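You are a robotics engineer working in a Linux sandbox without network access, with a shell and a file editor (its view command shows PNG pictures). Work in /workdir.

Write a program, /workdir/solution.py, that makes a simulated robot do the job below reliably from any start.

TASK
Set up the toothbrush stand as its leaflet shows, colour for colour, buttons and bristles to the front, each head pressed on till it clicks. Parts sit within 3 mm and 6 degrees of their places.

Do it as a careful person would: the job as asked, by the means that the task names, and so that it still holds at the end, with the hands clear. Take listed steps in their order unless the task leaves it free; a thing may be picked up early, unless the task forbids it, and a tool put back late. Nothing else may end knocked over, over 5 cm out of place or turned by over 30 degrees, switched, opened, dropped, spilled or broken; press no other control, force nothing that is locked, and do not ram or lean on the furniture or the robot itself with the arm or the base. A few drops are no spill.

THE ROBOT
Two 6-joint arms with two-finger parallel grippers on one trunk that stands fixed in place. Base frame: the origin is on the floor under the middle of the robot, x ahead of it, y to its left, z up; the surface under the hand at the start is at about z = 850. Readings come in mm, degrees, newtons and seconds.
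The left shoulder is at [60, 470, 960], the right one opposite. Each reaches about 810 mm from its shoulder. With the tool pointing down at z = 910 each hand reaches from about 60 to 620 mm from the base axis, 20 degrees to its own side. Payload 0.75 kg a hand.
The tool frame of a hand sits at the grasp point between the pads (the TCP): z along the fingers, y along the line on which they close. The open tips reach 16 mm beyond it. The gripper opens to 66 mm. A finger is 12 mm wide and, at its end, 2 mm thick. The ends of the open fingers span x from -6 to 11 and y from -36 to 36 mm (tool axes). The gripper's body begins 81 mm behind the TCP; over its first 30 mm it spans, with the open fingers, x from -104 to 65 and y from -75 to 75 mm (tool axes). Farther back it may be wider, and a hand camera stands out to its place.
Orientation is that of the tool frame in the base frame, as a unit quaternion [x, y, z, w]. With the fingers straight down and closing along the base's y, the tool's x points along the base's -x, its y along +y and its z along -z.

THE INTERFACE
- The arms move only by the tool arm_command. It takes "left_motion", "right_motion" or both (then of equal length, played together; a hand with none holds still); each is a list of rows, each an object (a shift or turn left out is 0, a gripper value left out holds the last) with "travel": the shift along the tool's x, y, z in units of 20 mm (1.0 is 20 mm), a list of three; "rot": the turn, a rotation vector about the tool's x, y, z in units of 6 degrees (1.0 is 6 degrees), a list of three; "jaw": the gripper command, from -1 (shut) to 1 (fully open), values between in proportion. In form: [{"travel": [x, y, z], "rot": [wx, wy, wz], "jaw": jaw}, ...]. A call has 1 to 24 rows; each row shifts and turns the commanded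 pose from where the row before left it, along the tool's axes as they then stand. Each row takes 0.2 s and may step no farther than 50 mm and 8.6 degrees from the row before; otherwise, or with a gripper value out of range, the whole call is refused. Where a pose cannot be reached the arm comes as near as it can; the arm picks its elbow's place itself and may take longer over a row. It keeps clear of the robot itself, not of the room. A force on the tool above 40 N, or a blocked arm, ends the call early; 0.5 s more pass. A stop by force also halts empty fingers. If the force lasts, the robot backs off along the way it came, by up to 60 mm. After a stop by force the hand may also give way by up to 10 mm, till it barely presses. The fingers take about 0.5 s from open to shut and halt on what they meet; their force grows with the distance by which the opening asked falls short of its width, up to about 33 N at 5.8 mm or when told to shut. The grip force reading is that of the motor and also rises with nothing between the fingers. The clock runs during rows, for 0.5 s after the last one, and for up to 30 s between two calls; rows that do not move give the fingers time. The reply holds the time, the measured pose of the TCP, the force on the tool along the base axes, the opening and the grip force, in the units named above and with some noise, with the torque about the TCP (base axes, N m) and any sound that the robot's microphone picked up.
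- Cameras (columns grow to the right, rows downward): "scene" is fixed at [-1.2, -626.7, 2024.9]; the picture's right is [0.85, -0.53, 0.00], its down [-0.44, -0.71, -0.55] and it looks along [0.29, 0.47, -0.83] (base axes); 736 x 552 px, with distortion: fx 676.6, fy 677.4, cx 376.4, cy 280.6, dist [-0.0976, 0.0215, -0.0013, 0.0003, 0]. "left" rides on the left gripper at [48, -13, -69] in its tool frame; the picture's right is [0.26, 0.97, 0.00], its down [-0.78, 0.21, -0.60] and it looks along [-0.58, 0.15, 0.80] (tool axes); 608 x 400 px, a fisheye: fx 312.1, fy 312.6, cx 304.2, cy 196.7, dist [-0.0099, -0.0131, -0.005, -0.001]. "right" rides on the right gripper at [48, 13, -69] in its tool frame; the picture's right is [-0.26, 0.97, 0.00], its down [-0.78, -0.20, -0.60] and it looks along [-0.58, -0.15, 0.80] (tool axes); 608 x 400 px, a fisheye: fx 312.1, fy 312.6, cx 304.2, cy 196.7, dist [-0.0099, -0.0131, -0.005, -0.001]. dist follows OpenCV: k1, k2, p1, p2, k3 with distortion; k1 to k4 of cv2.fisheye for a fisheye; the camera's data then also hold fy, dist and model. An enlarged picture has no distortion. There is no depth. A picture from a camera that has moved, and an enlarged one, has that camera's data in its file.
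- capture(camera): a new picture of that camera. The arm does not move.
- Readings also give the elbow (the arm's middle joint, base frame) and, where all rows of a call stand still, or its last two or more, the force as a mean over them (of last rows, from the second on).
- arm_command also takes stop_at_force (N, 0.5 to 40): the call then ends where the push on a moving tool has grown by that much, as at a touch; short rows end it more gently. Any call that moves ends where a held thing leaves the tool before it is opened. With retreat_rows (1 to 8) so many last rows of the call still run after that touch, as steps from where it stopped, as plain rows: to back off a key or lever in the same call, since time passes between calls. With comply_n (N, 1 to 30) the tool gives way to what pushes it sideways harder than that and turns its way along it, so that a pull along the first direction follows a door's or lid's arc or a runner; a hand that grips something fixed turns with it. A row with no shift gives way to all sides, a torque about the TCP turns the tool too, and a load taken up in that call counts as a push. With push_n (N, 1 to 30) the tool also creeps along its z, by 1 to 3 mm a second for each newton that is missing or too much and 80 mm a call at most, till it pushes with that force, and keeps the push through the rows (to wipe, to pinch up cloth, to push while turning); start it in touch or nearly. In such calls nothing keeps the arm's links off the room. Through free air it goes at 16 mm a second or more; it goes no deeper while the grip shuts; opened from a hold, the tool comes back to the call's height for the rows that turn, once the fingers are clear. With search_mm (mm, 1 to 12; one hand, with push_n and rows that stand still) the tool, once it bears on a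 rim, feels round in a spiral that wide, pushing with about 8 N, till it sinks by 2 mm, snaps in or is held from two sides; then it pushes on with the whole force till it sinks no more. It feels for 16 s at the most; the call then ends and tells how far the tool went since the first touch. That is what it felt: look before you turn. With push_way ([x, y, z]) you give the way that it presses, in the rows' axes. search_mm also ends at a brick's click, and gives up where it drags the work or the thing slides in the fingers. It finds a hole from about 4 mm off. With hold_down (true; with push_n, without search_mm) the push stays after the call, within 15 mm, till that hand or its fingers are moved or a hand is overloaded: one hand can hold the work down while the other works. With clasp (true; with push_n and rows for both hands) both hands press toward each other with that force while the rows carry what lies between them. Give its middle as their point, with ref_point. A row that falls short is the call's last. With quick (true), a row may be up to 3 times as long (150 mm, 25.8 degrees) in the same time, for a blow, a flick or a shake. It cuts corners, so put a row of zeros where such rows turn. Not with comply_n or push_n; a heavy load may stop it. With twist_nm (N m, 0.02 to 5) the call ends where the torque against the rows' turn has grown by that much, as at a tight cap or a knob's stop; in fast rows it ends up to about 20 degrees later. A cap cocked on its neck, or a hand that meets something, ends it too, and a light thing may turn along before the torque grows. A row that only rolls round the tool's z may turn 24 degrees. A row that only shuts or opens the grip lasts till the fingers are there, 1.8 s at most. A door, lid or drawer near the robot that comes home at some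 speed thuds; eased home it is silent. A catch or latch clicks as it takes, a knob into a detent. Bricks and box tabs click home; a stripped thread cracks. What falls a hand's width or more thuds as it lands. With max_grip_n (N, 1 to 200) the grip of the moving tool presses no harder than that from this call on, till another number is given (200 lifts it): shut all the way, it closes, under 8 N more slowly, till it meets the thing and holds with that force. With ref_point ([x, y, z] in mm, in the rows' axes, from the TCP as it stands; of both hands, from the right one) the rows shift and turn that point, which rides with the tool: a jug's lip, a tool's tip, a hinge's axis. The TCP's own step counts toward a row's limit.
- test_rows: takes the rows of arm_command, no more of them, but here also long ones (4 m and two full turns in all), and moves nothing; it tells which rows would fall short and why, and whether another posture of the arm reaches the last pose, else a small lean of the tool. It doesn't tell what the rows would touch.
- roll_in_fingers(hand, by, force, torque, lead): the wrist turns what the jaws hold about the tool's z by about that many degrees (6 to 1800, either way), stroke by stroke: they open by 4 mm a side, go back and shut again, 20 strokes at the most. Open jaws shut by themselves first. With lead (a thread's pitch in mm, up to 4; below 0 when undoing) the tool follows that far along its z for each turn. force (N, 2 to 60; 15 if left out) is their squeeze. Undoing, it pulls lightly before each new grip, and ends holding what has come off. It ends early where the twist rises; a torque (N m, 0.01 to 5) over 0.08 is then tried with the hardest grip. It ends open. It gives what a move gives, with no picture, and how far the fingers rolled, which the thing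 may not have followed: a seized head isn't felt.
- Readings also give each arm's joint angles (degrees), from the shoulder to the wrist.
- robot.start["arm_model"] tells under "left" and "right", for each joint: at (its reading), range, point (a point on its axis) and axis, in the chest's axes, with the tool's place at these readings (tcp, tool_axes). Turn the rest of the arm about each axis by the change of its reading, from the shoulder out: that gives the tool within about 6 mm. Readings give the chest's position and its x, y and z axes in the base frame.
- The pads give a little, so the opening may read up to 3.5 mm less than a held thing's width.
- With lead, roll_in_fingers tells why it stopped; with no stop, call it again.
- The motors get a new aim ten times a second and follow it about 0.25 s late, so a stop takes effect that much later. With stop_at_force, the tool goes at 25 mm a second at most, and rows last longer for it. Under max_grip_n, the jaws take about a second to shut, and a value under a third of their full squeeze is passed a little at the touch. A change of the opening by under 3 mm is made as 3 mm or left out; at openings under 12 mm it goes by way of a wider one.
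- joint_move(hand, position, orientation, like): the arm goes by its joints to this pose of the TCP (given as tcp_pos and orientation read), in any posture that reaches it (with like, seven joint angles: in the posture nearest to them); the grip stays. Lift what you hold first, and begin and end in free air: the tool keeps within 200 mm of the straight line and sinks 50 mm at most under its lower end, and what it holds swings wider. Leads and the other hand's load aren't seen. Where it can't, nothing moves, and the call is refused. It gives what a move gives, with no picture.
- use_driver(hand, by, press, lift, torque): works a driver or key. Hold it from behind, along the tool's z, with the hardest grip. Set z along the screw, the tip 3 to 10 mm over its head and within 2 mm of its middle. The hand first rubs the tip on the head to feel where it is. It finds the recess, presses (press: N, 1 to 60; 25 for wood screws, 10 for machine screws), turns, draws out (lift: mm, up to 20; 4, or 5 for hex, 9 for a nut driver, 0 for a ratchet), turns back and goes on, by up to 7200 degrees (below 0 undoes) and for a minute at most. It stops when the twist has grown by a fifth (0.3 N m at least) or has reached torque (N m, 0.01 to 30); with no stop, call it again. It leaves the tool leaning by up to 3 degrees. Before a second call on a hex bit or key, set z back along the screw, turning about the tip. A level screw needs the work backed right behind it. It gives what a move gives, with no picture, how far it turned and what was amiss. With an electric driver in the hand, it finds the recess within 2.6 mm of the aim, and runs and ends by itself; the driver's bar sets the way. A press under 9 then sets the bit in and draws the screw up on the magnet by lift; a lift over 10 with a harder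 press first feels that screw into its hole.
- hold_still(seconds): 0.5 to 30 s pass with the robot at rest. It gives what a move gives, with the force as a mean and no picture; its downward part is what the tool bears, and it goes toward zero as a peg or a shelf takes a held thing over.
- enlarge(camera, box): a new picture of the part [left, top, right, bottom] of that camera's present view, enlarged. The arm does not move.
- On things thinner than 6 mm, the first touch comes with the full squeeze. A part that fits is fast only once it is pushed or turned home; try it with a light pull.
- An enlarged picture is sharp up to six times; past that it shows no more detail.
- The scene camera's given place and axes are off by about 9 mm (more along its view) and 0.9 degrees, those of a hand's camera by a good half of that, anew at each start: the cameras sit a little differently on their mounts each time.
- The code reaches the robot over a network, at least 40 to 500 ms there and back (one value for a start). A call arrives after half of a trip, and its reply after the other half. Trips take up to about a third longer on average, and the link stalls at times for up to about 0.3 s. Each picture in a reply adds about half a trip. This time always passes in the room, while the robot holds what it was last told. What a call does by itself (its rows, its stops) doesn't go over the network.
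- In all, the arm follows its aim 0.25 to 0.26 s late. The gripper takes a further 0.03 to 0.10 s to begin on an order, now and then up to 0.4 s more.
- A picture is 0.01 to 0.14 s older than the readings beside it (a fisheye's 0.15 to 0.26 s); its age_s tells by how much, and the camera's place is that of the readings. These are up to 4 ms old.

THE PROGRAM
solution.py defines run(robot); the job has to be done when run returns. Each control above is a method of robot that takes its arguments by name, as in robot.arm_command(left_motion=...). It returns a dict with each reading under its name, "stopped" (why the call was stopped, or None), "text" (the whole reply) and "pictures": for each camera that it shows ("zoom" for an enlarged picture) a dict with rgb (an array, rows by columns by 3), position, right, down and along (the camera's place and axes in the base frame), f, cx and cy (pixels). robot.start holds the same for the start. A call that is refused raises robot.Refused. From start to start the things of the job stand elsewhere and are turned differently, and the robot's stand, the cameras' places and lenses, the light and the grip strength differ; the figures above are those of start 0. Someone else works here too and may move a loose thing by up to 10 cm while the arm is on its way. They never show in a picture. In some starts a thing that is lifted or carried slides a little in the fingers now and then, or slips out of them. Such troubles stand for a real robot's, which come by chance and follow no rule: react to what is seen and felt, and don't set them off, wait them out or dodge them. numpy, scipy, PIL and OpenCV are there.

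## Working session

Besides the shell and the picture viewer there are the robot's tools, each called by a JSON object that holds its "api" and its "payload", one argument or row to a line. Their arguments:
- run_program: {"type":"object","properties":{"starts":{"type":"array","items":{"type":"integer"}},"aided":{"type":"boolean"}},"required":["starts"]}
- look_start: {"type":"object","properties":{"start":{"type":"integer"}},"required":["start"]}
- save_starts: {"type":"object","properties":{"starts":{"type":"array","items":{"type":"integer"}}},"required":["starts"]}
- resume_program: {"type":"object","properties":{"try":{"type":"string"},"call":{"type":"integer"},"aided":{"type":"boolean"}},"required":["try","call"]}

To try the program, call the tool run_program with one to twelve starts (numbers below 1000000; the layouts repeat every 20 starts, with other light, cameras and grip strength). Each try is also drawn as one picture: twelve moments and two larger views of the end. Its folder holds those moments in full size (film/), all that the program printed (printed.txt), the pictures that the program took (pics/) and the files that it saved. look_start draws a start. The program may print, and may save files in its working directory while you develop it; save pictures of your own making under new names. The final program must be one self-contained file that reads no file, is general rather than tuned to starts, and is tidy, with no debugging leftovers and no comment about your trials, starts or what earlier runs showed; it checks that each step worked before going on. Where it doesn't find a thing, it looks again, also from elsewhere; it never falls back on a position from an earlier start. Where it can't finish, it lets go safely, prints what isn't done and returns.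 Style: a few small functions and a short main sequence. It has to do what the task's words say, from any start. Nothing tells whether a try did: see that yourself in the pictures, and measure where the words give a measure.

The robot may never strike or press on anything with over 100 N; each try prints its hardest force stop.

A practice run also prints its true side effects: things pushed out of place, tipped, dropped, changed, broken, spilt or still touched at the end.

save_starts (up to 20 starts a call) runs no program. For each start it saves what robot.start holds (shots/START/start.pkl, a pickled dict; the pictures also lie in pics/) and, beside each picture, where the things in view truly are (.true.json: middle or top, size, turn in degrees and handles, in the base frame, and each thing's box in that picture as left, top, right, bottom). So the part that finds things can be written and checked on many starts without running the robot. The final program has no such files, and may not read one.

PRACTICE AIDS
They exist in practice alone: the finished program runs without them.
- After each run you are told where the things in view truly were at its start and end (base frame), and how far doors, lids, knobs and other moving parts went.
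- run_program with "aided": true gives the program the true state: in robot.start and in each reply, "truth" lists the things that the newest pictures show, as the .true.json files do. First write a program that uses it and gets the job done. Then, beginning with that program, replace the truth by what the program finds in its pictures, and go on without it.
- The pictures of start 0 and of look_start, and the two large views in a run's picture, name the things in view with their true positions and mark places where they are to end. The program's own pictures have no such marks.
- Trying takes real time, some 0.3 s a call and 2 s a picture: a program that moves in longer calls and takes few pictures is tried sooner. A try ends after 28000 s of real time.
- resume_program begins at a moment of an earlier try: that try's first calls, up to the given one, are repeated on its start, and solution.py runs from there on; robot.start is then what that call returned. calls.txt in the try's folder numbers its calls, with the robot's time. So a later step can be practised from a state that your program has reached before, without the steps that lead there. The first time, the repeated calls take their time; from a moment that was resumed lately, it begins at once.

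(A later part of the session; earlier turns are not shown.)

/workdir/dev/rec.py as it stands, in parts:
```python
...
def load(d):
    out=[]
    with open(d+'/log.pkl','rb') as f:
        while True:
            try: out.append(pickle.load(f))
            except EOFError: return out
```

View /workdir/tmp/m1.png

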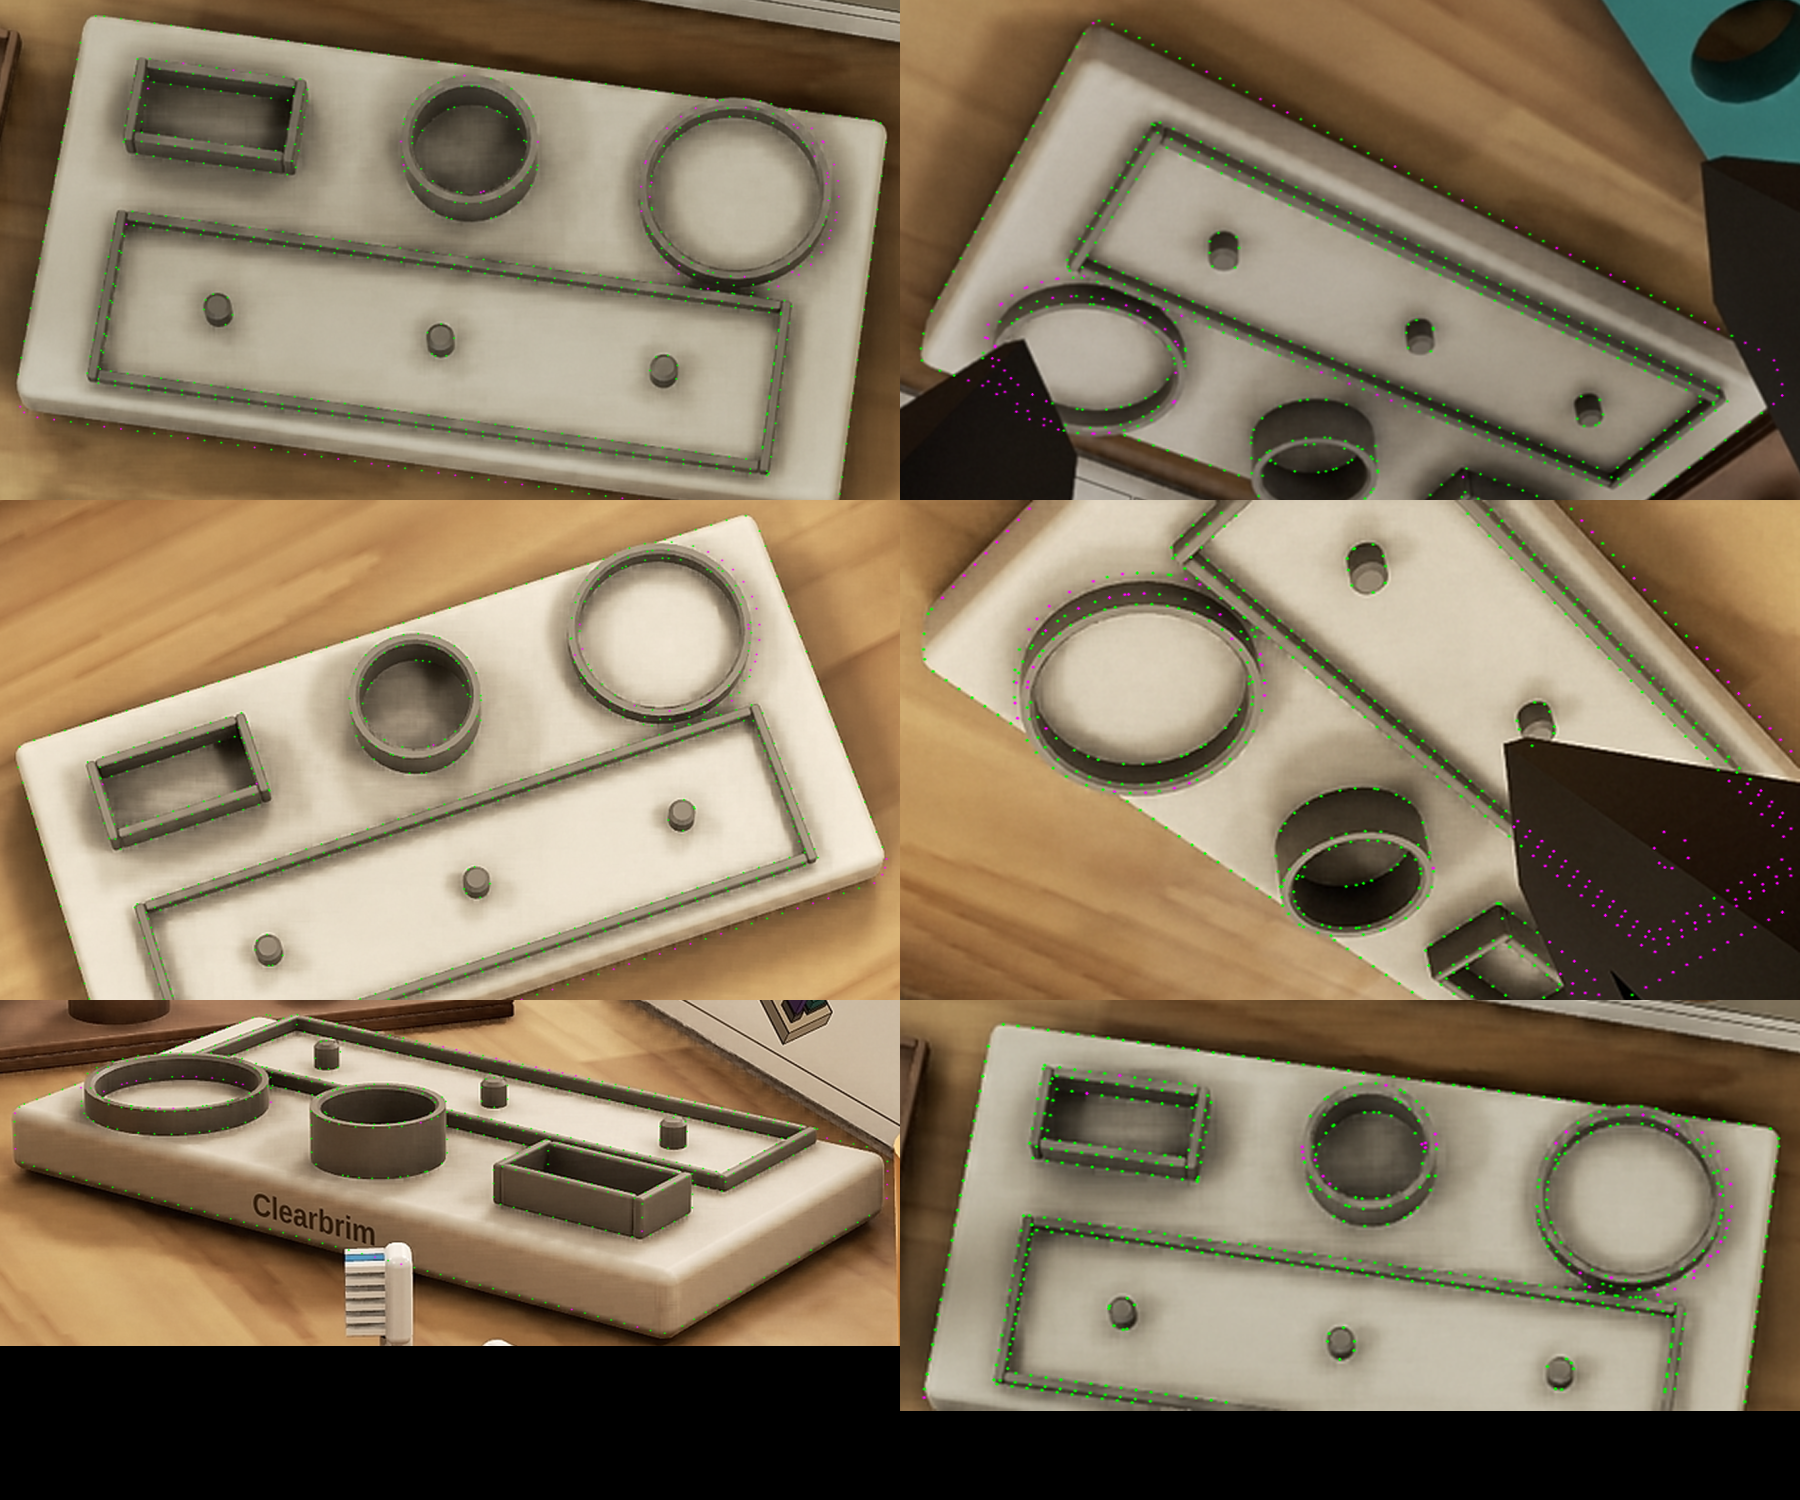

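```bash
cd /workdir; ls; wc -l src/* dev/* tmp/*.py
```

```text
dev
mont.py
pics
runs
shots
solution.py
src
start0
tmp
     77 src/a_geo.py
     87 src/b_solid.py
    187 src/d_see.py
      0 dev/__pycache__
     54 dev/kin.py
     17 dev/plot.py
     19 dev/rec.py
     52 dev/shapefit.py
     17 tmp/a.py
     27 tmp/base.py
    537 totalwc: dev/__pycache__: Is a directory
```

```bash
cd /workdir; cat src/a_geo.py src/b_solid.py src/d_see.py
```

```text
import itertools

import cv2
import numpy as np
from scipy.linalg import block_diag
from scipy.spatial import ConvexHull
from scipy.spatial.transform import Rotation

DEG = np.pi / 180
UP = np.array([0.0, 0.0, 1.0])
TABLE = 850.0


# ---------------------------------------------------------------- poses

def rot(vector):
    return cv2.Rodrigues(np.asarray(vector, float))[0]


def ry(a):
    c, s = np.cos(a), np.sin(a)
    return np.array([[c, 0, s], [0, 1, 0], [-s, 0, c]])


def rz(a):
    c, s = np.cos(a), np.sin(a)
    return np.array([[c, -s, 0], [s, c, 0], [0, 0, 1]])


def rotvec(T):
    return Rotation.from_matrix(T[:3, :3]).as_rotvec()


def pose(R=np.eye(3), p=(0, 0, 0)):
    T = np.eye(4)
    T[:3, :3], T[:3, 3] = R, p
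    return T


def shift(x=0.0, y=0.0, z=0.0):
    return pose(p=(x, y, z))


def inv(T):
    return pose(T[:3, :3].T, -T[:3, :3].T @ T[:3, 3])


def apply(T, points):
    return np.asarray(points, float) @ T[:3, :3].T + T[:3, 3]


def nudged(T, d):
    """T shifted by d[:3] and turned by d[3:], both in its own axes."""
    return T @ pose(rot(d[3:]), d[:3])


def offset(A, B):
    """The nudge that takes A to B."""
    D = inv(A) @ B
    return np.r_[D[:3, 3], rotvec(D)]


def norm(v):
    return np.linalg.norm(v, axis=-1)


def wrap(angle, period=2 * np.pi):
    return (angle + period / 2) % period - period / 2


def heading(v):
    return np.arctan2(v[1], v[0])


def lean(T):
    return np.arccos(np.clip(T[2, 2], -1, 1))

from a_geo import *  # DEV

# ---------------------------------------------------------------- solids

class Solid:
    """The convex hull of some points, less any convex hollows."""

    def __init__(self, points, holes=(), colour=None, creases=True):
        self.points, self.colour = np.array(points, float), colour
        self.holes = [Solid(h) for h in holes]
        hull = ConvexHull(self.points)
        faces = hull.equations
        self.planes = np.unique(faces.round(6), axis=0)
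        self.middle = (self.points.min(0) + self.points.max(0)) / 2
        self.radius = norm(self.points - self.middle).max()
        a, b = np.repeat(np.arange(len(faces)), 3), hull.neighbors.ravel()
        bend = (faces[a, :3] * faces[b, :3]).sum(1)
        real = (a < b) & (bend < 0.999999)
        self.ends = hull.simplices[:, [[1, 2], [2, 0], [0, 1]]].reshape(-1, 2)[real]
        self.sides = np.stack([faces[a[real]], faces[b[real]]], 1)
        self.sharp = (bend[real] < 0.6) & creases

    def span(self, starts, rays, grow):
        """The stretch of each ray that lies in the hull."""
        gap = starts @ self.planes[:, :3].T + self.planes[:, 3] - grow
        rate = rays @ self.planes[:, :3].T + 1e-12
        t = -gap / rate
        return np.where(rate < 0, t, 0).max(1).clip(0), np.where(rate > 0, t, 1).min(1).clip(None, 1)

    def hides(self, starts, rays, grow):
        t = (((self.middle - starts) * rays).sum(1) / (rays * rays).sum(1)).clip(0, 1)
        hit = norm(starts + t[:, None] * rays - self.middle) < self.radius + grow
        if hit.any():
            starts, rays = starts[hit], rays[hit]
            enter, leave = self.span(starts, rays, grow)
            solid = leave > enter
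            for hole in self.holes:
                first, last = hole.span(starts, rays, 0.05 - min(grow, 0))
                solid &= (first > enter) | (last < leave)
            hit[hit] = solid
        return hit

    def distance(self, points):
        return (points @ self.planes[:, :3].T + self.planes[:, 3]).max(-1)


class Shape:
    """A rigid thing made of solids."""

    def __init__(self, *solids):
        self.solids = solids
        self.points = np.vstack([s.points for s in solids])
        self.low, self.high = self.points.min(0), self.points.max(0)
        self.middle = (self.low + self.high) / 2
        self.radius = norm(self.points - self.middle).max()
        parts = [(s, 1) for s in solids] + [(h, -1) for s in solids for h in s.holes]
        self.ends = np.vstack([s.points[s.ends] for s, _ in parts])
        self.sides = np.vstack([s.sides for s, _ in parts])
        self.sharp = np.hstack([s.sharp for s, _ in parts])
        self.outer = np.hstack([np.full(len(s.ends), sign > 0) for s, sign in parts])
        self.colour = np.hstack([np.full(len(s.ends), s.colour or "") for s, _ in parts])

    def hides(self, points, eye, grow=-0.12):
        hidden = np.zeros(len(points), bool)
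        for solid in self.solids:
            hidden |= solid.hides(points, eye - points, grow)
        return hidden

    def distance(self, points):
        return np.min([s.distance(points) for s in self.solids], 0)


def lathe(*profile, at=(0, 0), n=36):
    """Points of a turned body; the profile lists (radius, height)."""
    a = np.arange(n) * 2 * np.pi / n
    return np.vstack([np.c_[at[0] + r * np.cos(a), at[1] + r * np.sin(a), np.full(n, z)] for r, z in profile])


def block(x, y, z0, z1, at=(0, 0), fillet=0.0):
    """Points of a box with half sizes x and y."""
    signs = np.array(list(itertools.product((-1, 1), repeat=3)))
    corners = signs * (np.array([x, y, (z1 - z0) / 2]) - fillet) + (*at, (z0 + z1) / 2)
    if not fillet:
        return corners
    arc = np.array([v for v in itertools.product(range(4), repeat=3) if sum(v) == 3])
    return (corners[:, None] + fillet * signs[:, None] * arc / norm(arc)[:, None]).reshape(-1, 3)

from b_solid import *  # DEV

# ---------------------------------------------------------------- pictures

class Picture:
    """A picture with its lens, and the edges in it."""

    def __init__(self, data):
        self.rgb = data["rgb"]
        self.place = pose(np.array([data["right"], data["down"], data["along"]]).T, data["position"])
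        self.place[:3, :3] = rot(rotvec(self.place))
        self.model, self.dist = data.get("model"), data.get("dist")
        self.focal = np.array([data["f"], data.get("fy", data["f"])])
        self.centre = np.array([data["cx"], data["cy"]])
        self.size = np.array(self.rgb.shape[1::-1])
        level = np.log(self.rgb.astype(np.float32) + 30)
        self.tones = level @ np.float32([[0.3, 0.9, -0.45], [0.5, -0.9, -0.45], [0.2, 0, 0.9]])
        self.cache = {}

    def project(self, points):
        """Pixels of points given in the camera's axes."""
        xy, z = points[..., :2], points[..., 2:]
        if self.model == "fisheye":
            r = norm(xy)[..., None] + 1e-9
            t = np.arctan2(r, z)
            xy = xy / r * t * np.polyval([*self.dist[::-1], 1], np.minimum(t, 1.2) ** 2)
        else:
            xy = xy / np.maximum(z, 1e-3)
            if self.model == "radial":
                xy = xy * np.polyval([*self.dist[1::-1], 1], np.minimum(norm(xy)[..., None], 1) ** 2)
        return self.centre + self.focal * xy

    def rays(self, pixels):
        """Unit directions of pixels in the camera's axes."""
        goal = (np.asarray(pixels, float) - self.centre) / self.focal
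        r = t = norm(goal)[..., None] + 1e-9
        if self.model == "fisheye":
            for _ in range(6):
                t = r / np.polyval([*self.dist[::-1], 1], np.minimum(t, 1.2) ** 2)
        else:
            for _ in range(6 * (self.model == "radial")):
                t = r / np.polyval([*self.dist[1::-1], 1], t ** 2)
            t = np.arctan(t)
        return np.concatenate([goal / r * np.sin(t), np.cos(t)], -1)

    def holds(self, pixels, margin=3):
        inside = ((pixels > margin) & (pixels < self.size - 1 - margin)).all(-1)
        if self.model == "fisheye":
            inside &= norm((pixels - self.centre) / self.focal) < 0.97
        return inside

    def edge_maps(self, level):
        """Edge strength across each of eight directions, spread over 2 ** level pixels."""
        if level not in self.cache:
            step = 2 ** max(level - 1, 0)
            tones = self.tones[::step, ::step] if level < 2 else cv2.GaussianBlur(self.tones, (0, 0), step / 3)[::step, ::step]
            gx, gy = (cv2.Sobel(tones, -1, i, 1 - i, scale=1 / 8) for i in (1, 0))
            xx, xy, yy = ((a * b).sum(2) for a, b in ((gx, gx), (gx, gy), (gy, gy)))
            maps = []
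            for a in np.arange(8) * np.pi / 8:
                c, s = np.float32([np.cos(a), np.sin(a)])
                across = c * c * xx + 2 * c * s * xy + s * s * yy
                strength = across / (xx + yy + 0.03 ** 2)
                strength = strength * (across / (xx + yy + 1e-9)) ** 2
                if level:
                    strength = cv2.dilate(strength, np.ones((3, 3), np.uint8))
                maps.append(cv2.GaussianBlur(strength, (0, 0), 1.0 if level else 0.7))
            self.cache[level] = np.array(maps), step
        return self.cache[level]

    def profiles(self, pixels, normals, reach):
        """Edge strength along each normal, in half-pixel steps."""
        steps = np.arange(-2 * reach - 2, 2 * reach + 3) / 2
        tones = 0
        for side in (-2, 0, 2):
            at = (pixels + side * normals[:, ::-1] * (1, -1))[:, None] + steps[:, None] * normals[:, None]
            tones = tones + cv2.remap(self.tones, at.astype(np.float32), None, cv2.INTER_CUBIC,
                                      borderMode=cv2.BORDER_REPLICATE) / 3
        return steps[1:-1], norm(tones[:, 2:] - tones[:, :-2])


class Outline:
    """Points on the edges of a shape that a picture should show, with the shape at T in the camera's axes."""

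    def __init__(self, shape, T, picture, screens=(), count=300):
        eye = inv(T)[:3, 3]
        facing = shape.sides[..., :3] @ eye + shape.sides[..., 3] > 0
        rim = (facing[:, 0] != facing[:, 1]) & shape.outer
        edges = np.flatnonzero(rim | shape.sharp & (facing[:, 0] | ~shape.outer))
        a, b = shape.ends[edges, 0], shape.ends[edges, 1]
        pieces = np.ceil(norm(b - a) / 8).astype(int)
        edges, part = np.repeat(edges, pieces), np.concatenate([np.arange(n) for n in pieces])
        way = np.repeat((b - a) / pieces[:, None], pieces, 0)
        a = np.repeat(a, pieces, 0) + way * part[:, None]
        ua, ub = picture.project(apply(T, a)), picture.project(apply(T, a + way))
        length = norm(ub - ua) * (picture.holds(ua, -20) & picture.holds(ub, -20) | picture.holds((ua + ub) / 2))
        run = np.cumsum(length)
        self.spacing = max(run[-1] / (2 * count), 1.5)
        at = np.arange(self.spacing / 2, run[-1], self.spacing)
        i = np.searchsorted(run, at)
        points = a[i] + way[i] * (1 - (run[i] - at) / length[i])[:, None]
        seen = picture.holds(picture.project(apply(T, points))) & ~shape.hides(points, eye)
        for other, S, grow in screens:
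            if seen.any():
                seen[seen] = ~other.hides(apply(inv(S) @ T, points[seen]), inv(S)[:3, 3], grow)
        self.picture, self.points, self.edge = picture, points[seen], edges[i[seen]]
        self.way = way[i[seen]] / norm(way[i[seen]])[:, None]
        self.out = shape.sides[self.edge, :, :3].sum(1)
        self.rim, self.colour = rim[self.edge], shape.colour[self.edge]
        self.place(T)

    def place(self, T):
        """Pixels, outward normals and how the pixels move with a nudge of the shape."""
        def pixels(points):
            return self.picture.project(apply(T, points))
        self.pixels = pixels(self.points)
        slope = np.stack([pixels(self.points + 0.01 * e) - self.pixels for e in np.eye(3)], 2) / 0.01
        self.motion = np.concatenate([slope, np.cross(self.points[:, None], slope)], 2)
        along, out = (np.einsum("nij,nj->ni", slope, v) for v in (self.way, self.out))
        normals = along[:, ::-1] * (1, -1) / (norm(along)[:, None] + 1e-9)
        self.normals = normals * np.where((normals * out).sum(1) < 0, -1, 1)[:, None]
        self.rate = np.einsum("ni,nij->nj", self.normals, self.motion)

    def scores(self, nudges, level):
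        """How well the outline lies on edges after each nudge."""
        maps, step = self.picture.edge_maps(level)
        some = slice(None, None, len(self.points) // 150 + 1)
        at = (self.pixels[some] + np.tensordot(nudges, self.motion[some], (1, 2))) / step + 0.5
        u, v = at[..., 0].astype(int).clip(0, maps.shape[2] - 1), at[..., 1].astype(int).clip(0, maps.shape[1] - 1)
        way = np.round(heading(self.normals[some].T) * 8 / np.pi).astype(int) % 8
        return maps[way, v, u].mean(1)

    def misses(self, sigma):
        """Distance along each normal to the likeliest edge, and the trust in it."""
        steps, strength = self.picture.profiles(self.pixels, self.normals, int(np.ceil(2.5 * sigma)))
        left, mid, right = strength[:, :-2], strength[:, 1:-1], strength[:, 2:]
        worth = (mid >= left) * (mid > right) * mid / (mid + 0.06) * np.exp(-0.5 * (steps[1:-1] / sigma) ** 2)
        n, k = np.arange(len(mid)), worth.argmax(1)
        left, mid, right = left[n, k], mid[n, k], right[n, k]
        miss = steps[1:-1][k] + 0.25 * ((left - right) / (left - 2 * mid + right - 1e-9)).clip(-1, 1)
        return miss, (worth[n, k] > 0) * mid ** 4 / (mid ** 4 + 0.05 ** 4)


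def root(cov):
    values, vectors = np.linalg.eigh(cov)
    return vectors * np.sqrt(values.clip(0))


def search(shape, T, cov, picture, screens, rng):
    """Coarse to fine search for the pose whose outline lies best on the picture's edges."""
    L, z, spread = root(cov), np.zeros(6), np.eye(6) * 1.4
    for _ in range(7):
        outline = Outline(shape, nudged(T, L @ z), picture, screens, 150)
        if len(outline.points) < 15:
            break
        reach = np.sqrt(((outline.motion @ L @ spread) ** 2).sum((1, 2)).mean())
        if reach < 1.0:
            break
        level = int(np.clip(np.log2(reach / 2.5) + 0.5, 0, 4))
        steps = np.vstack([np.zeros(6), rng.standard_normal((1500, 6)) @ spread.T])
        merit = outline.scores(steps @ L.T, level) - 0.002 * ((z + steps) ** 2).sum(1)
        best = steps[np.argsort(-merit)[:20]]
        z = z + best[0]
        spread = root(0.5 * (best - best[0]).T @ (best - best[0]) / 19 + 0.08 * spread @ spread.T)
    return z


def refine(shape, T, cov, z, picture, screens):
    """Least squares fit of the outline; gives the nudge, its information and the share of edges found."""
    L = root(cov)
    for n, sigma in enumerate((3.0, 2.0, 1.5, 1.2, 1.0, 1.0)):
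        if n % 2 == 0:
            outline = Outline(shape, nudged(T, L @ z), picture, screens)
            if len(outline.points) < 15:
                return None
        outline.place(nudged(T, L @ z))
        miss, trust = outline.misses(sigma)
        A, step = outline.rate @ L, np.zeros(6)
        scale = picture.focal[0] / norm(apply(T, shape.middle))
        unit = min(outline.spacing / 25, 40 / len(miss)) / (0.35 ** 2 + (0.1 * scale) ** 2)
        for _ in range(3):
            weight = unit * trust / (1 + ((miss - A @ step) / (0.7 * sigma)) ** 2) ** 2
            step = np.linalg.solve(A.T @ (weight[:, None] * A) + np.eye(6), A.T @ (weight * miss) - z)
        z = z + step
    found = (trust * (np.abs(miss - A @ step) < 1.0 + 0.1 * scale)).mean()
    return z, A.T @ (weight[:, None] * A), found, outline
```

```bash
cd /workdir; cat dev/kin.py dev/rec.py dev/shapefit.py tmp/base.py
```

```text
import numpy as np
from scipy.spatial.transform import Rotation as Rot
SIDE={'left':-1,'right':1}
UPPER=np.hypot(300,59.55); BEND=np.arctan2(59.55,300); FORE=300.; HAND=199.8
LIM=np.radians([[-175,175],[-104,70],[2,178],[-175,175],[-105,126],[-175,175]])
def rx(a): c,s=np.cos(a),np.sin(a); return np.array([[1,0,0],[0,c,-s],[0,s,c]])
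def ry(a): c,s=np.cos(a),np.sin(a); return np.array([[c,0,s],[0,1,0],[-s,0,c]])
def rz(a): c,s=np.cos(a),np.sin(a); return np.array([[c,-s,0],[s,c,0],[0,0,1]])
def pose(R=None,p=(0,0,0)):
    T=np.eye(4); T[:3,3]=p
    if R is not None: T[:3,:3]=R
    return T
def inv(T): return pose(T[:3,:3].T,-T[:3,:3].T@T[:3,3])
def rv(R): return Rot.from_matrix(R[:3,:3]).as_rotvec()
def rm(v): return Rot.from_rotvec(v).as_matrix()
def shoulder(h): return np.array([60,-470*SIDE[h],960.])
def joints(r,h):
    q=np.radians(np.delete(r[h+'_joint angles'],2)); q[[0,3,5]]*=SIDE[h]; return q
def fk(h,q):
    A=rz(q[0]); e=shoulder(h)+A@ry(q[1]+BEND)[:,2]*UPPER
    B=A@ry(q[1]+q[2]); w=e+B[:,2]*FORE
    R=B@rz(q[3])@ry(q[4])@rz(q[5])
    return pose(R,w+R[:,2]*HAND)
def ik(h,T,flip=False):
    w=T[:3,3]-HAND*T[:3,2]-shoulder(h); d=np.linalg.norm(w)
    if d>=UPPER+FORE: return None
    az=np.arctan2(w[1],w[0]); pitch=np.arctan2(np.hypot(w[0],w[1]),w[2])
    a=np.arccos((UPPER**2+d*d-FORE**2)/(2*UPPER*d)); b=np.arccos((FORE**2+d*d-UPPER**2)/(2*FORE*d))
    M=(rz(az)@ry(pitch+b)).T@T[:3,:3]
    s=-1 if flip else 1
    q=np.array([az,pitch-a-BEND,a+b+BEND,np.arctan2(s*M[1,2],s*M[0,2]),s*np.arccos(np.clip(M[2,2],-1,1)),np.arctan2(s*M[2,1],-s*M[2,0])])
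    return q
def read(r,h): return pose(Rot.from_quat(r[h+'_orientation']).as_matrix(),r[h+'_tcp_pos'])
def tool(p,az,tilt,spin=0):
    "fingers lean by tilt from straight down toward azimuth az (degrees)"
    return pose(rz(np.radians(az))@ry(np.radians(180-tilt))@rz(np.radians(spin)),p)
def campose(c): return pose(np.array([c['right'],c['down'],c['along']]).T,c['position'])
def rows(A,B,step=40,turn=7,n=None):
    v=rv(A[:3,:3].T@B[:3,:3]); d=B[:3,3]-A[:3,3]
    n=n or max(1,int(np.ceil(max(np.linalg.norm(d)/step,np.degrees(np.linalg.norm(v))/turn))))
    return [{'travel':list((A[:3,:3]@rm(v*k/n)).T@d/n/20),'rot':list(np.degrees(v)/n/6)} for k in range(n)]
def project(c,P):
    "P in camera frame"
    x,y,z=np.moveaxis(np.asarray(P,float),-1,0)
    if c.get('model')=='fisheye':
        r=np.hypot(x,y)+1e-9; t=np.arctan2(r,z); k=c['dist']; s=t*(1+k[0]*t**2+k[1]*t**4+k[2]*t**6+k[3]*t**8)/r
        a,b=x*s,y*s
    else:
        a,b=x/z,y/z
        if c.get('model')=='radial':
            k1,k2,p1,p2,k3=c['dist']; r2=a*a+b*b; s=1+k1*r2+k2*r2*r2+k3*r2**3
            a,b=a*s+2*p1*a*b+p2*(r2+2*a*a),b*s+p1*(r2+2*b*b)+2*p2*a*b
    return np.stack([c['cx']+c['f']*a,c['cy']+c.get('fy',c['f'])*b],-1)
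def apply(T,P): return np.asarray(P,float)@T[:3,:3].T+T[:3,3]
import pickle, numpy as np
class Rec:
    "wraps robot, logs every call (without pixels)"
    def __init__(s,robot):
        s._r=robot; s.start=robot.start; s.Refused=robot.Refused; s.log=[]; s.f=open('log.pkl','wb'); s._put('start',{},robot.start)
    def _put(s,name,kw,r):
        d={k:v for k,v in r.items() if k not in('pictures','scene','left','right','zoom')}
        d['pictures']={c:{k:v for k,v in p.items() if k!='rgb'} for c,p in r.get('pictures',{}).items()}
        pickle.dump((name,kw,d),s.f); s.f.flush()
    def __getattr__(s,name):
        def call(**kw):
            r=getattr(s._r,name)(**kw); s._put(name,kw,r); return r
        return call
def load(d):
    out=[]
    with open(d+'/log.pkl','rb') as f:
        while True:
            try: out.append(pickle.load(f))
            except EOFError: return out
"""dev: refine shape parameters over many views"""
import sys; sys.path[:0]=['/workdir','/workdir/dev','/workdir/src']
from d_see import *
np.set_printoptions(precision=2,suppress=True,linewidth=200)
def draw(pic,items,screens=(),k=2,im=None):
    if im is None: im=cv2.resize(pic.rgb[...,::-1],None,fx=k,fy=k,interpolation=cv2.INTER_CUBIC)
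    for shape,T in items:
        o=Outline(shape,T,pic,screens,400)
        if len(o.points)==0: continue
        m,t=o.misses(1.5)
        for u,mm,tt in zip(o.pixels,m,t):
            cv2.circle(im,tuple(np.round(((u+.5)*k-.5)*16).astype(int)),12,(0,255,0) if abs(mm)<1.2 and tt>.3 else (255,0,255),-1,cv2.LINE_AA,4)
    return im
def crop(im,pic,shape,T,k=2,m=20,size=None):
    u=pic.project(apply(T,shape.points))*k; lo=np.maximum(u.min(0)-m,0).astype(int); hi=(u.max(0)+m).astype(int)
    c=im[lo[1]:hi[1],lo[0]:hi[0]]
    if size and c.size: s=size/max(c.shape[:2]); c=cv2.resize(c,None,fx=s,fy=s,interpolation=cv2.INTER_AREA if s<1 else cv2.INTER_CUBIC)
    return c
def fit(build,P,free,views,sigmas=(4,3,2,1.5,1,1,1),prior=2.):
    """views: dicts pic,T,cov,(screens),(kw). updates P and view['T']"""
    P0=dict(P)
    for v in views: v.setdefault('T0',v['T'].copy())
    for sigma in sigmas:
        H=np.eye(len(free))/prior**2; g=np.array([P0[f]-P[f] for f in free])/prior**2; keep=[]; cache={}
        for v in views:
            key=str(v.get('kw'))
            if key not in cache:
                S=build(P,**v.get('kw',{})); cache[key]=S,[build({**P,f:P[f]+1e-3},**v.get('kw',{})) for f in free]
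                ds=[]
                for f,S2 in zip(free,cache[key][1]):
                    parts=lambda S:list(S.solids)+[h for s in S.solids for h in s.holes]
                    ds.append((np.vstack([b.points[a.ends] for a,b in zip(parts(S),parts(S2))])-S.ends)/1e-3)
                cache[key]=S,np.array(ds)
            S,ds=cache[key]
            o=Outline(S,v['T'],v['pic'],v.get('screens',()),600)
            if len(o.points)<15: keep.append(None); continue
            m,t=o.misses(sigma); e=S.ends[o.edge]; s=(norm(o.points-e[:,0])/norm(e[:,1]-e[:,0]))[:,None]
            B=np.einsum('fnj,nj->nf',ds[:,o.edge,0]*(1-s)+ds[:,o.edge,1]*s,o.rate[:,:3]); L=root(v['cov']); A=o.rate@L
            w=t/(1+(m/sigma)**2)**2*o.spacing/10/.5**2
            z=np.linalg.lstsq(L,offset(v['T0'],v['T']),rcond=None)[0]
            Ai=np.linalg.inv(A.T@(w[:,None]*A)+np.eye(6)); C=A.T@(w[:,None]*B); ga=A.T@(w*m)-z
            H+=B.T@(w[:,None]*B)-C.T@Ai@C; g+=B.T@(w*m)-C.T@Ai@ga; keep.append((Ai,C,ga,L)); v['found']=(t*(abs(m)<1)).mean()
        d=np.linalg.solve(H,g)
        for f,x in zip(free,d): P[f]+=x
        for v,k in zip(views,keep):
            if k: v['T']=nudged(v['T'],k[3]@k[0]@(k[2]-k[1]@d))
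    sd=np.sqrt(np.diag(np.linalg.inv(H)))
    print(' '.join(f'{f}={P[f]:.2f}({s:.2f})' for f,s in zip(free,sd)))
def camcov(T,mm,deg):
    "covariance of the object's nudge from camera uncertainty"
    G=np.array([offset(T,inv(nudged(np.eye(4),e*1e-4))@T)/1e-4 for e in np.eye(6)]).T
    return G@np.diag([mm**2]*3+[(deg*DEG)**2]*3)@G.T
import sys,pickle,json,time; sys.path[:0]=['/workdir/dev']
from shapefit import *; from mont import mont
P=dict(X=120,Y=60,H=22,z0=3,F=3,px=65,py=26,pr=4,ph=8,fx=96,fy=23,ft=3,fh=5,cx=-80,cy=-30,cr=26,ct=3,ch=8,ty=-32,tr=16.6,tt=3,th=16,lx=75,ly=-32,la=22,lb=10,lt=3,lh=12,pc=.8)
def build(P):
    globals().update(P)
    return Shape(Solid(block(X,Y,z0,H,fillet=F),creases=False),
      Solid(block(fx+ft,fy+ft,H,H+fh,(0,py)),[block(fx,fy,H,H+fh,(0,py))]),
      *[Solid(lathe((pr,H),(pr,H+ph-pc),(pr-pc,H+ph),at=(x,py),n=20)) for x in(-px,0,px)],
      Solid(lathe((cr+ct,H),(cr+ct,H+ch),at=(cx,cy)),[lathe((cr,H),(cr,H+ch),at=(cx,cy))]),
      Solid(lathe((tr+tt,H),(tr+tt,H+th),at=(0,ty)),[lathe((tr,H),(tr,H+th),at=(0,ty))]),
      Solid(block(la+lt,lb+lt,H,H+lh,(lx,ly)),[block(la,lb,H,H+lh,(lx,ly))]))
def truth(s,name):
    T=[t for c in('scene','left','right') for t in json.load(open(f'shots/{s%20}/pics/000_{c}.true.json'))['things'] if name in t['name']]
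    return [pose(rz(t['yaw']*DEG),[*t['centre'][:2],t['foot_top_z'][0]]) for t in T]
def loadpic(f):
    d=json.load(open(f[:-4]+'.json')); d['rgb']=cv2.imread(f)[...,::-1].copy(); return Picture(d)
if __name__=='__main__':
    V=[]; S=build(P); rng=np.random.default_rng(0)
    L=[(s,Picture(p)) for s in (10,19,4) for a,q,r,p in pickle.load(open(f'runs/009_start{s}/D.pkl','rb')) if a=='scene' and s!=4 or a=='right_jawzoom' and r['right_gripper_width']>40]
    L+=[(15,loadpic('runs/006_start15/pics/001_zoom.png')),(10,loadpic('runs/004_start10/pics/001_zoom.png'))]
    for s,pic in L:
        T=inv(pic.place)@truth(s,'base')[0]; cov=camcov(T,8,.7 if norm(T[:3,3])>600 else 2.5)
        t=time.time(); z=search(S,T,cov,pic,(),rng); t1=time.time(); z,_,f,o=refine(S,T,cov,z,pic,()); print(s,z,f,t1-t,time.time()-t1)
        V.append(dict(pic=pic,T0=T,T=nudged(T,root(cov)@z),cov=cov))
    fit(build,P,[k for k in P if k not in('X','pc','H')],V,sigmas=(2,2,1.5,1,1,1,1))
    S=build(P); print([round(v['found'],2) for v in V])
    cv2.imwrite('tmp/m1.png',mont([crop(draw(v['pic'],[(S,v['T'])]),v['pic'],S,v['T'],size=900)[:500] for v in V[:4]+V[5:]],2))
```

View /workdir/start0/pics/000_scene.png

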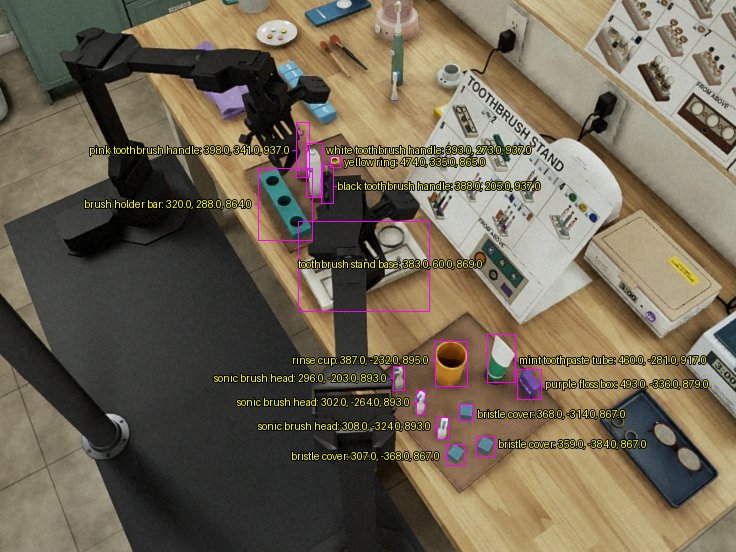

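```bash
cd /workdir; ls runs/006_start15/pics runs/003_start0/pics runs/005_start11/pics; python3 -c "
import json
d=json.load(open('shots/15/pics/000_scene.true.json'))
for t in d['things']: print(t)
print([k for k in d])
"
```

```text
runs/003_start0/pics:
000_left.json
000_left.png
000_right.json
000_right.png
000_scene.json
000_scene.png
001_zoom.json
001_zoom.png
002_zoom.json
002_zoom.png
003_zoom.json
003_zoom.png
004_zoom.json
004_zoom.png
005_zoom.json
005_zoom.png
006_zoom.json
006_zoom.png
007_zoom.json
007_zoom.png
008_zoom.json
008_zoom.png
009_zoom.json
009_zoom.png

runs/005_start11/pics:
000_left.json
000_left.png
000_right.json
000_right.png
000_scene.json
000_scene.png
001_zoom.json
001_zoom.png
002_zoom.json
002_zoom.png
003_zoom.json
003_zoom.png
004_zoom.json
004_zoom.png
005_zoom.json
005_zoom.png
006_zoom.json
006_zoom.png
007_zoom.json
007_zoom.png
008_zoom.json
008_zoom.png

runs/006_start15/pics:
000_left.json
000_left.png
000_right.json
000_right.png
000_scene.json
000_scene.png
001_zoom.json
001_zoom.png
002_zoom.json
002_zoom.png
003_zoom.json
003_zoom.png
004_zoom.json
004_zoom.png
005_zoom.json
005_zoom.png
006_zoom.json
006_zoom.png
007_zoom.json
007_zoom.png
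008_zoom.json
008_zoom.png
009_zoom.json
009_zoom.png
011_zoom.json
011_zoom.png
012_zoom.json
012_zoom.png
013_zoom.json
013_zoom.png
014_zoom.json
014_zoom.png
015_zoom.json
015_zoom.png
016_zoom.json
016_zoom.png
017_zoom.json
017_zoom.png
{'name': 'toothbrush stand base', 'centre': [422.0, -93.0, 869.0], 'size': [240.0, 120.0, 38.0], 'yaw': -59.0, 'tilt': 0, 'foot_top_z': [850.0, 888.0], 'box': [264, 313, 444, 379]}
{'name': 'brush holder bar', 'centre': [316.0, 196.0, 864.0], 'size': [190.0, 44.0, 18.0], 'yaw': -93.0, 'tilt': 0, 'foot_top_z': [855.0, 873.0], 'box': [214, 281, 258, 321]}
{'name': 'white toothbrush handle', 'centre': [389.0, 183.0, 937.0], 'size': [28.0, 28.0, 165.0], 'yaw': -68.0, 'tilt': 0, 'foot_top_z': [855.0, 1020.0], 'box': [267, 210, 281, 295]}
{'name': 'blue ring', 'centre': [462.0, 111.0, 865.0], 'size': [22.0, 21.0, 9.0], 'yaw': -93.0, 'tilt': 0, 'foot_top_z': [861.0, 870.0], 'box': [322, 298, 335, 306]}
{'name': 'bristle cover', 'centre': [403.0, -308.0, 867.0], 'size': [21.0, 21.0, 24.0], 'yaw': 41.0, 'tilt': 0, 'foot_top_z': [855.0, 879.0], 'box': [396, 384, 419, 412]}
{'name': 'black toothbrush handle', 'centre': [386.0, 115.0, 937.0], 'size': [28.0, 28.0, 165.0], 'yaw': -123.0, 'tilt': 0, 'foot_top_z': [855.0, 1020.0], 'box': [275, 216, 295, 305]}
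{'name': 'yellow ring', 'centre': [469.0, 247.0, 865.0], 'size': [22.0, 21.0, 9.0], 'yaw': -93.0, 'tilt': 0, 'foot_top_z': [861.0, 870.0], 'box': [302, 280, 313, 287]}
{'name': 'bristle cover', 'centre': [357.0, -341.0, 867.0], 'size': [21.0, 21.0, 24.0], 'yaw': 150.0, 'tilt': 0, 'foot_top_z': [855.0, 879.0], 'box': [373, 402, 394, 431]}
{'name': 'pink toothbrush handle', 'centre': [393.0, 251.0, 937.0], 'size': [28.0, 28.0, 165.0], 'yaw': -83.0, 'tilt': 0, 'foot_top_z': [855.0, 1020.0], 'box': [258, 205, 273, 286]}
{'name': 'green ring', 'centre': [465.0, 179.0, 865.0], 'size': [22.0, 21.0, 9.0], 'yaw': -93.0, 'tilt': 0, 'foot_top_z': [861.0, 870.0], 'box': [311, 288, 323, 296]}
{'name': 'bristle cover', 'centre': [407.0, -376.0, 867.0], 'size': [21.0, 21.0, 24.0], 'yaw': 85.0, 'tilt': 0, 'foot_top_z': [855.0, 879.0], 'box': [427, 406, 452, 437]}
{'name': 'rinse cup', 'centre': [472.0, -330.0, 895.0], 'size': [56.0, 56.0, 80.0], 'yaw': -90.0, 'tilt': 0, 'foot_top_z': [855.0, 935.0], 'box': [446, 333, 495, 413]}
{'name': 'mint toothpaste tube', 'centre': [397.0, -510.0, 917.0], 'size': [47.0, 32.0, 124.0], 'yaw': 140.0, 'tilt': 0, 'foot_top_z': [855.0, 979.0], 'box': [481, 365, 538, 504]}
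{'name': 'purple floss box', 'centre': [488.0, -515.0, 879.0], 'size': [42.0, 18.0, 48.0], 'yaw': 87.0, 'tilt': 0, 'foot_top_z': [855.0, 903.0], 'box': [565, 422, 607, 486]}
{'name': 'sonic brush head', 'centre': [316.0, -321.0, 893.0], 'size': [15.0, 19.0, 76.0], 'yaw': -110.0, 'tilt': 0, 'foot_top_z': [855.0, 931.0], 'box': [333, 360, 351, 429]}
{'name': 'sonic brush head', 'centre': [316.0, -382.0, 893.0], 'size': [15.0, 19.0, 76.0], 'yaw': -75.0, 'tilt': 0, 'foot_top_z': [855.0, 931.0], 'box': [354, 380, 373, 454]}
['time_s', 'things']
```

```bash
cd /workdir; python3 mont.py tmp/m1.png 4 420 runs/006_start15/pics/0{01,02,03,04,05,06,07,08,09,11,12,13,14,15,16,17}_zoom.png; cat mont.py
```

```text
import sys, cv2, numpy as np
def mont(ims, cols, size=None, labels=None):
    ims=[cv2.imread(i) if isinstance(i,str) else i for i in ims]
    if size: ims=[cv2.resize(i,(size,int(i.shape[0]*size/i.shape[1])),interpolation=cv2.INTER_AREA) for i in ims]
    h=max(i.shape[0] for i in ims); w=max(i.shape[1] for i in ims)
    rows=(len(ims)+cols-1)//cols
    M=np.zeros((rows*h,cols*w,3),np.uint8)
    for k,i in enumerate(ims):
        if i.ndim==2: i=cv2.cvtColor(i,cv2.COLOR_GRAY2BGR)
        y,x=(k//cols)*h,(k%cols)*w
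        M[y:y+i.shape[0],x:x+i.shape[1]]=i
        if labels: cv2.putText(M,str(labels[k]),(x+4,y+16),0,0.5,(0,255,255),1)
    return M
if __name__=='__main__':
    out,cols,size=sys.argv[1],int(sys.argv[2]),int(sys.argv[3])
    fs=sys.argv[4:]
    cv2.imwrite(out,mont(fs,cols,size or None,[f.split('/')[-1][:-4] for f in fs]))
```

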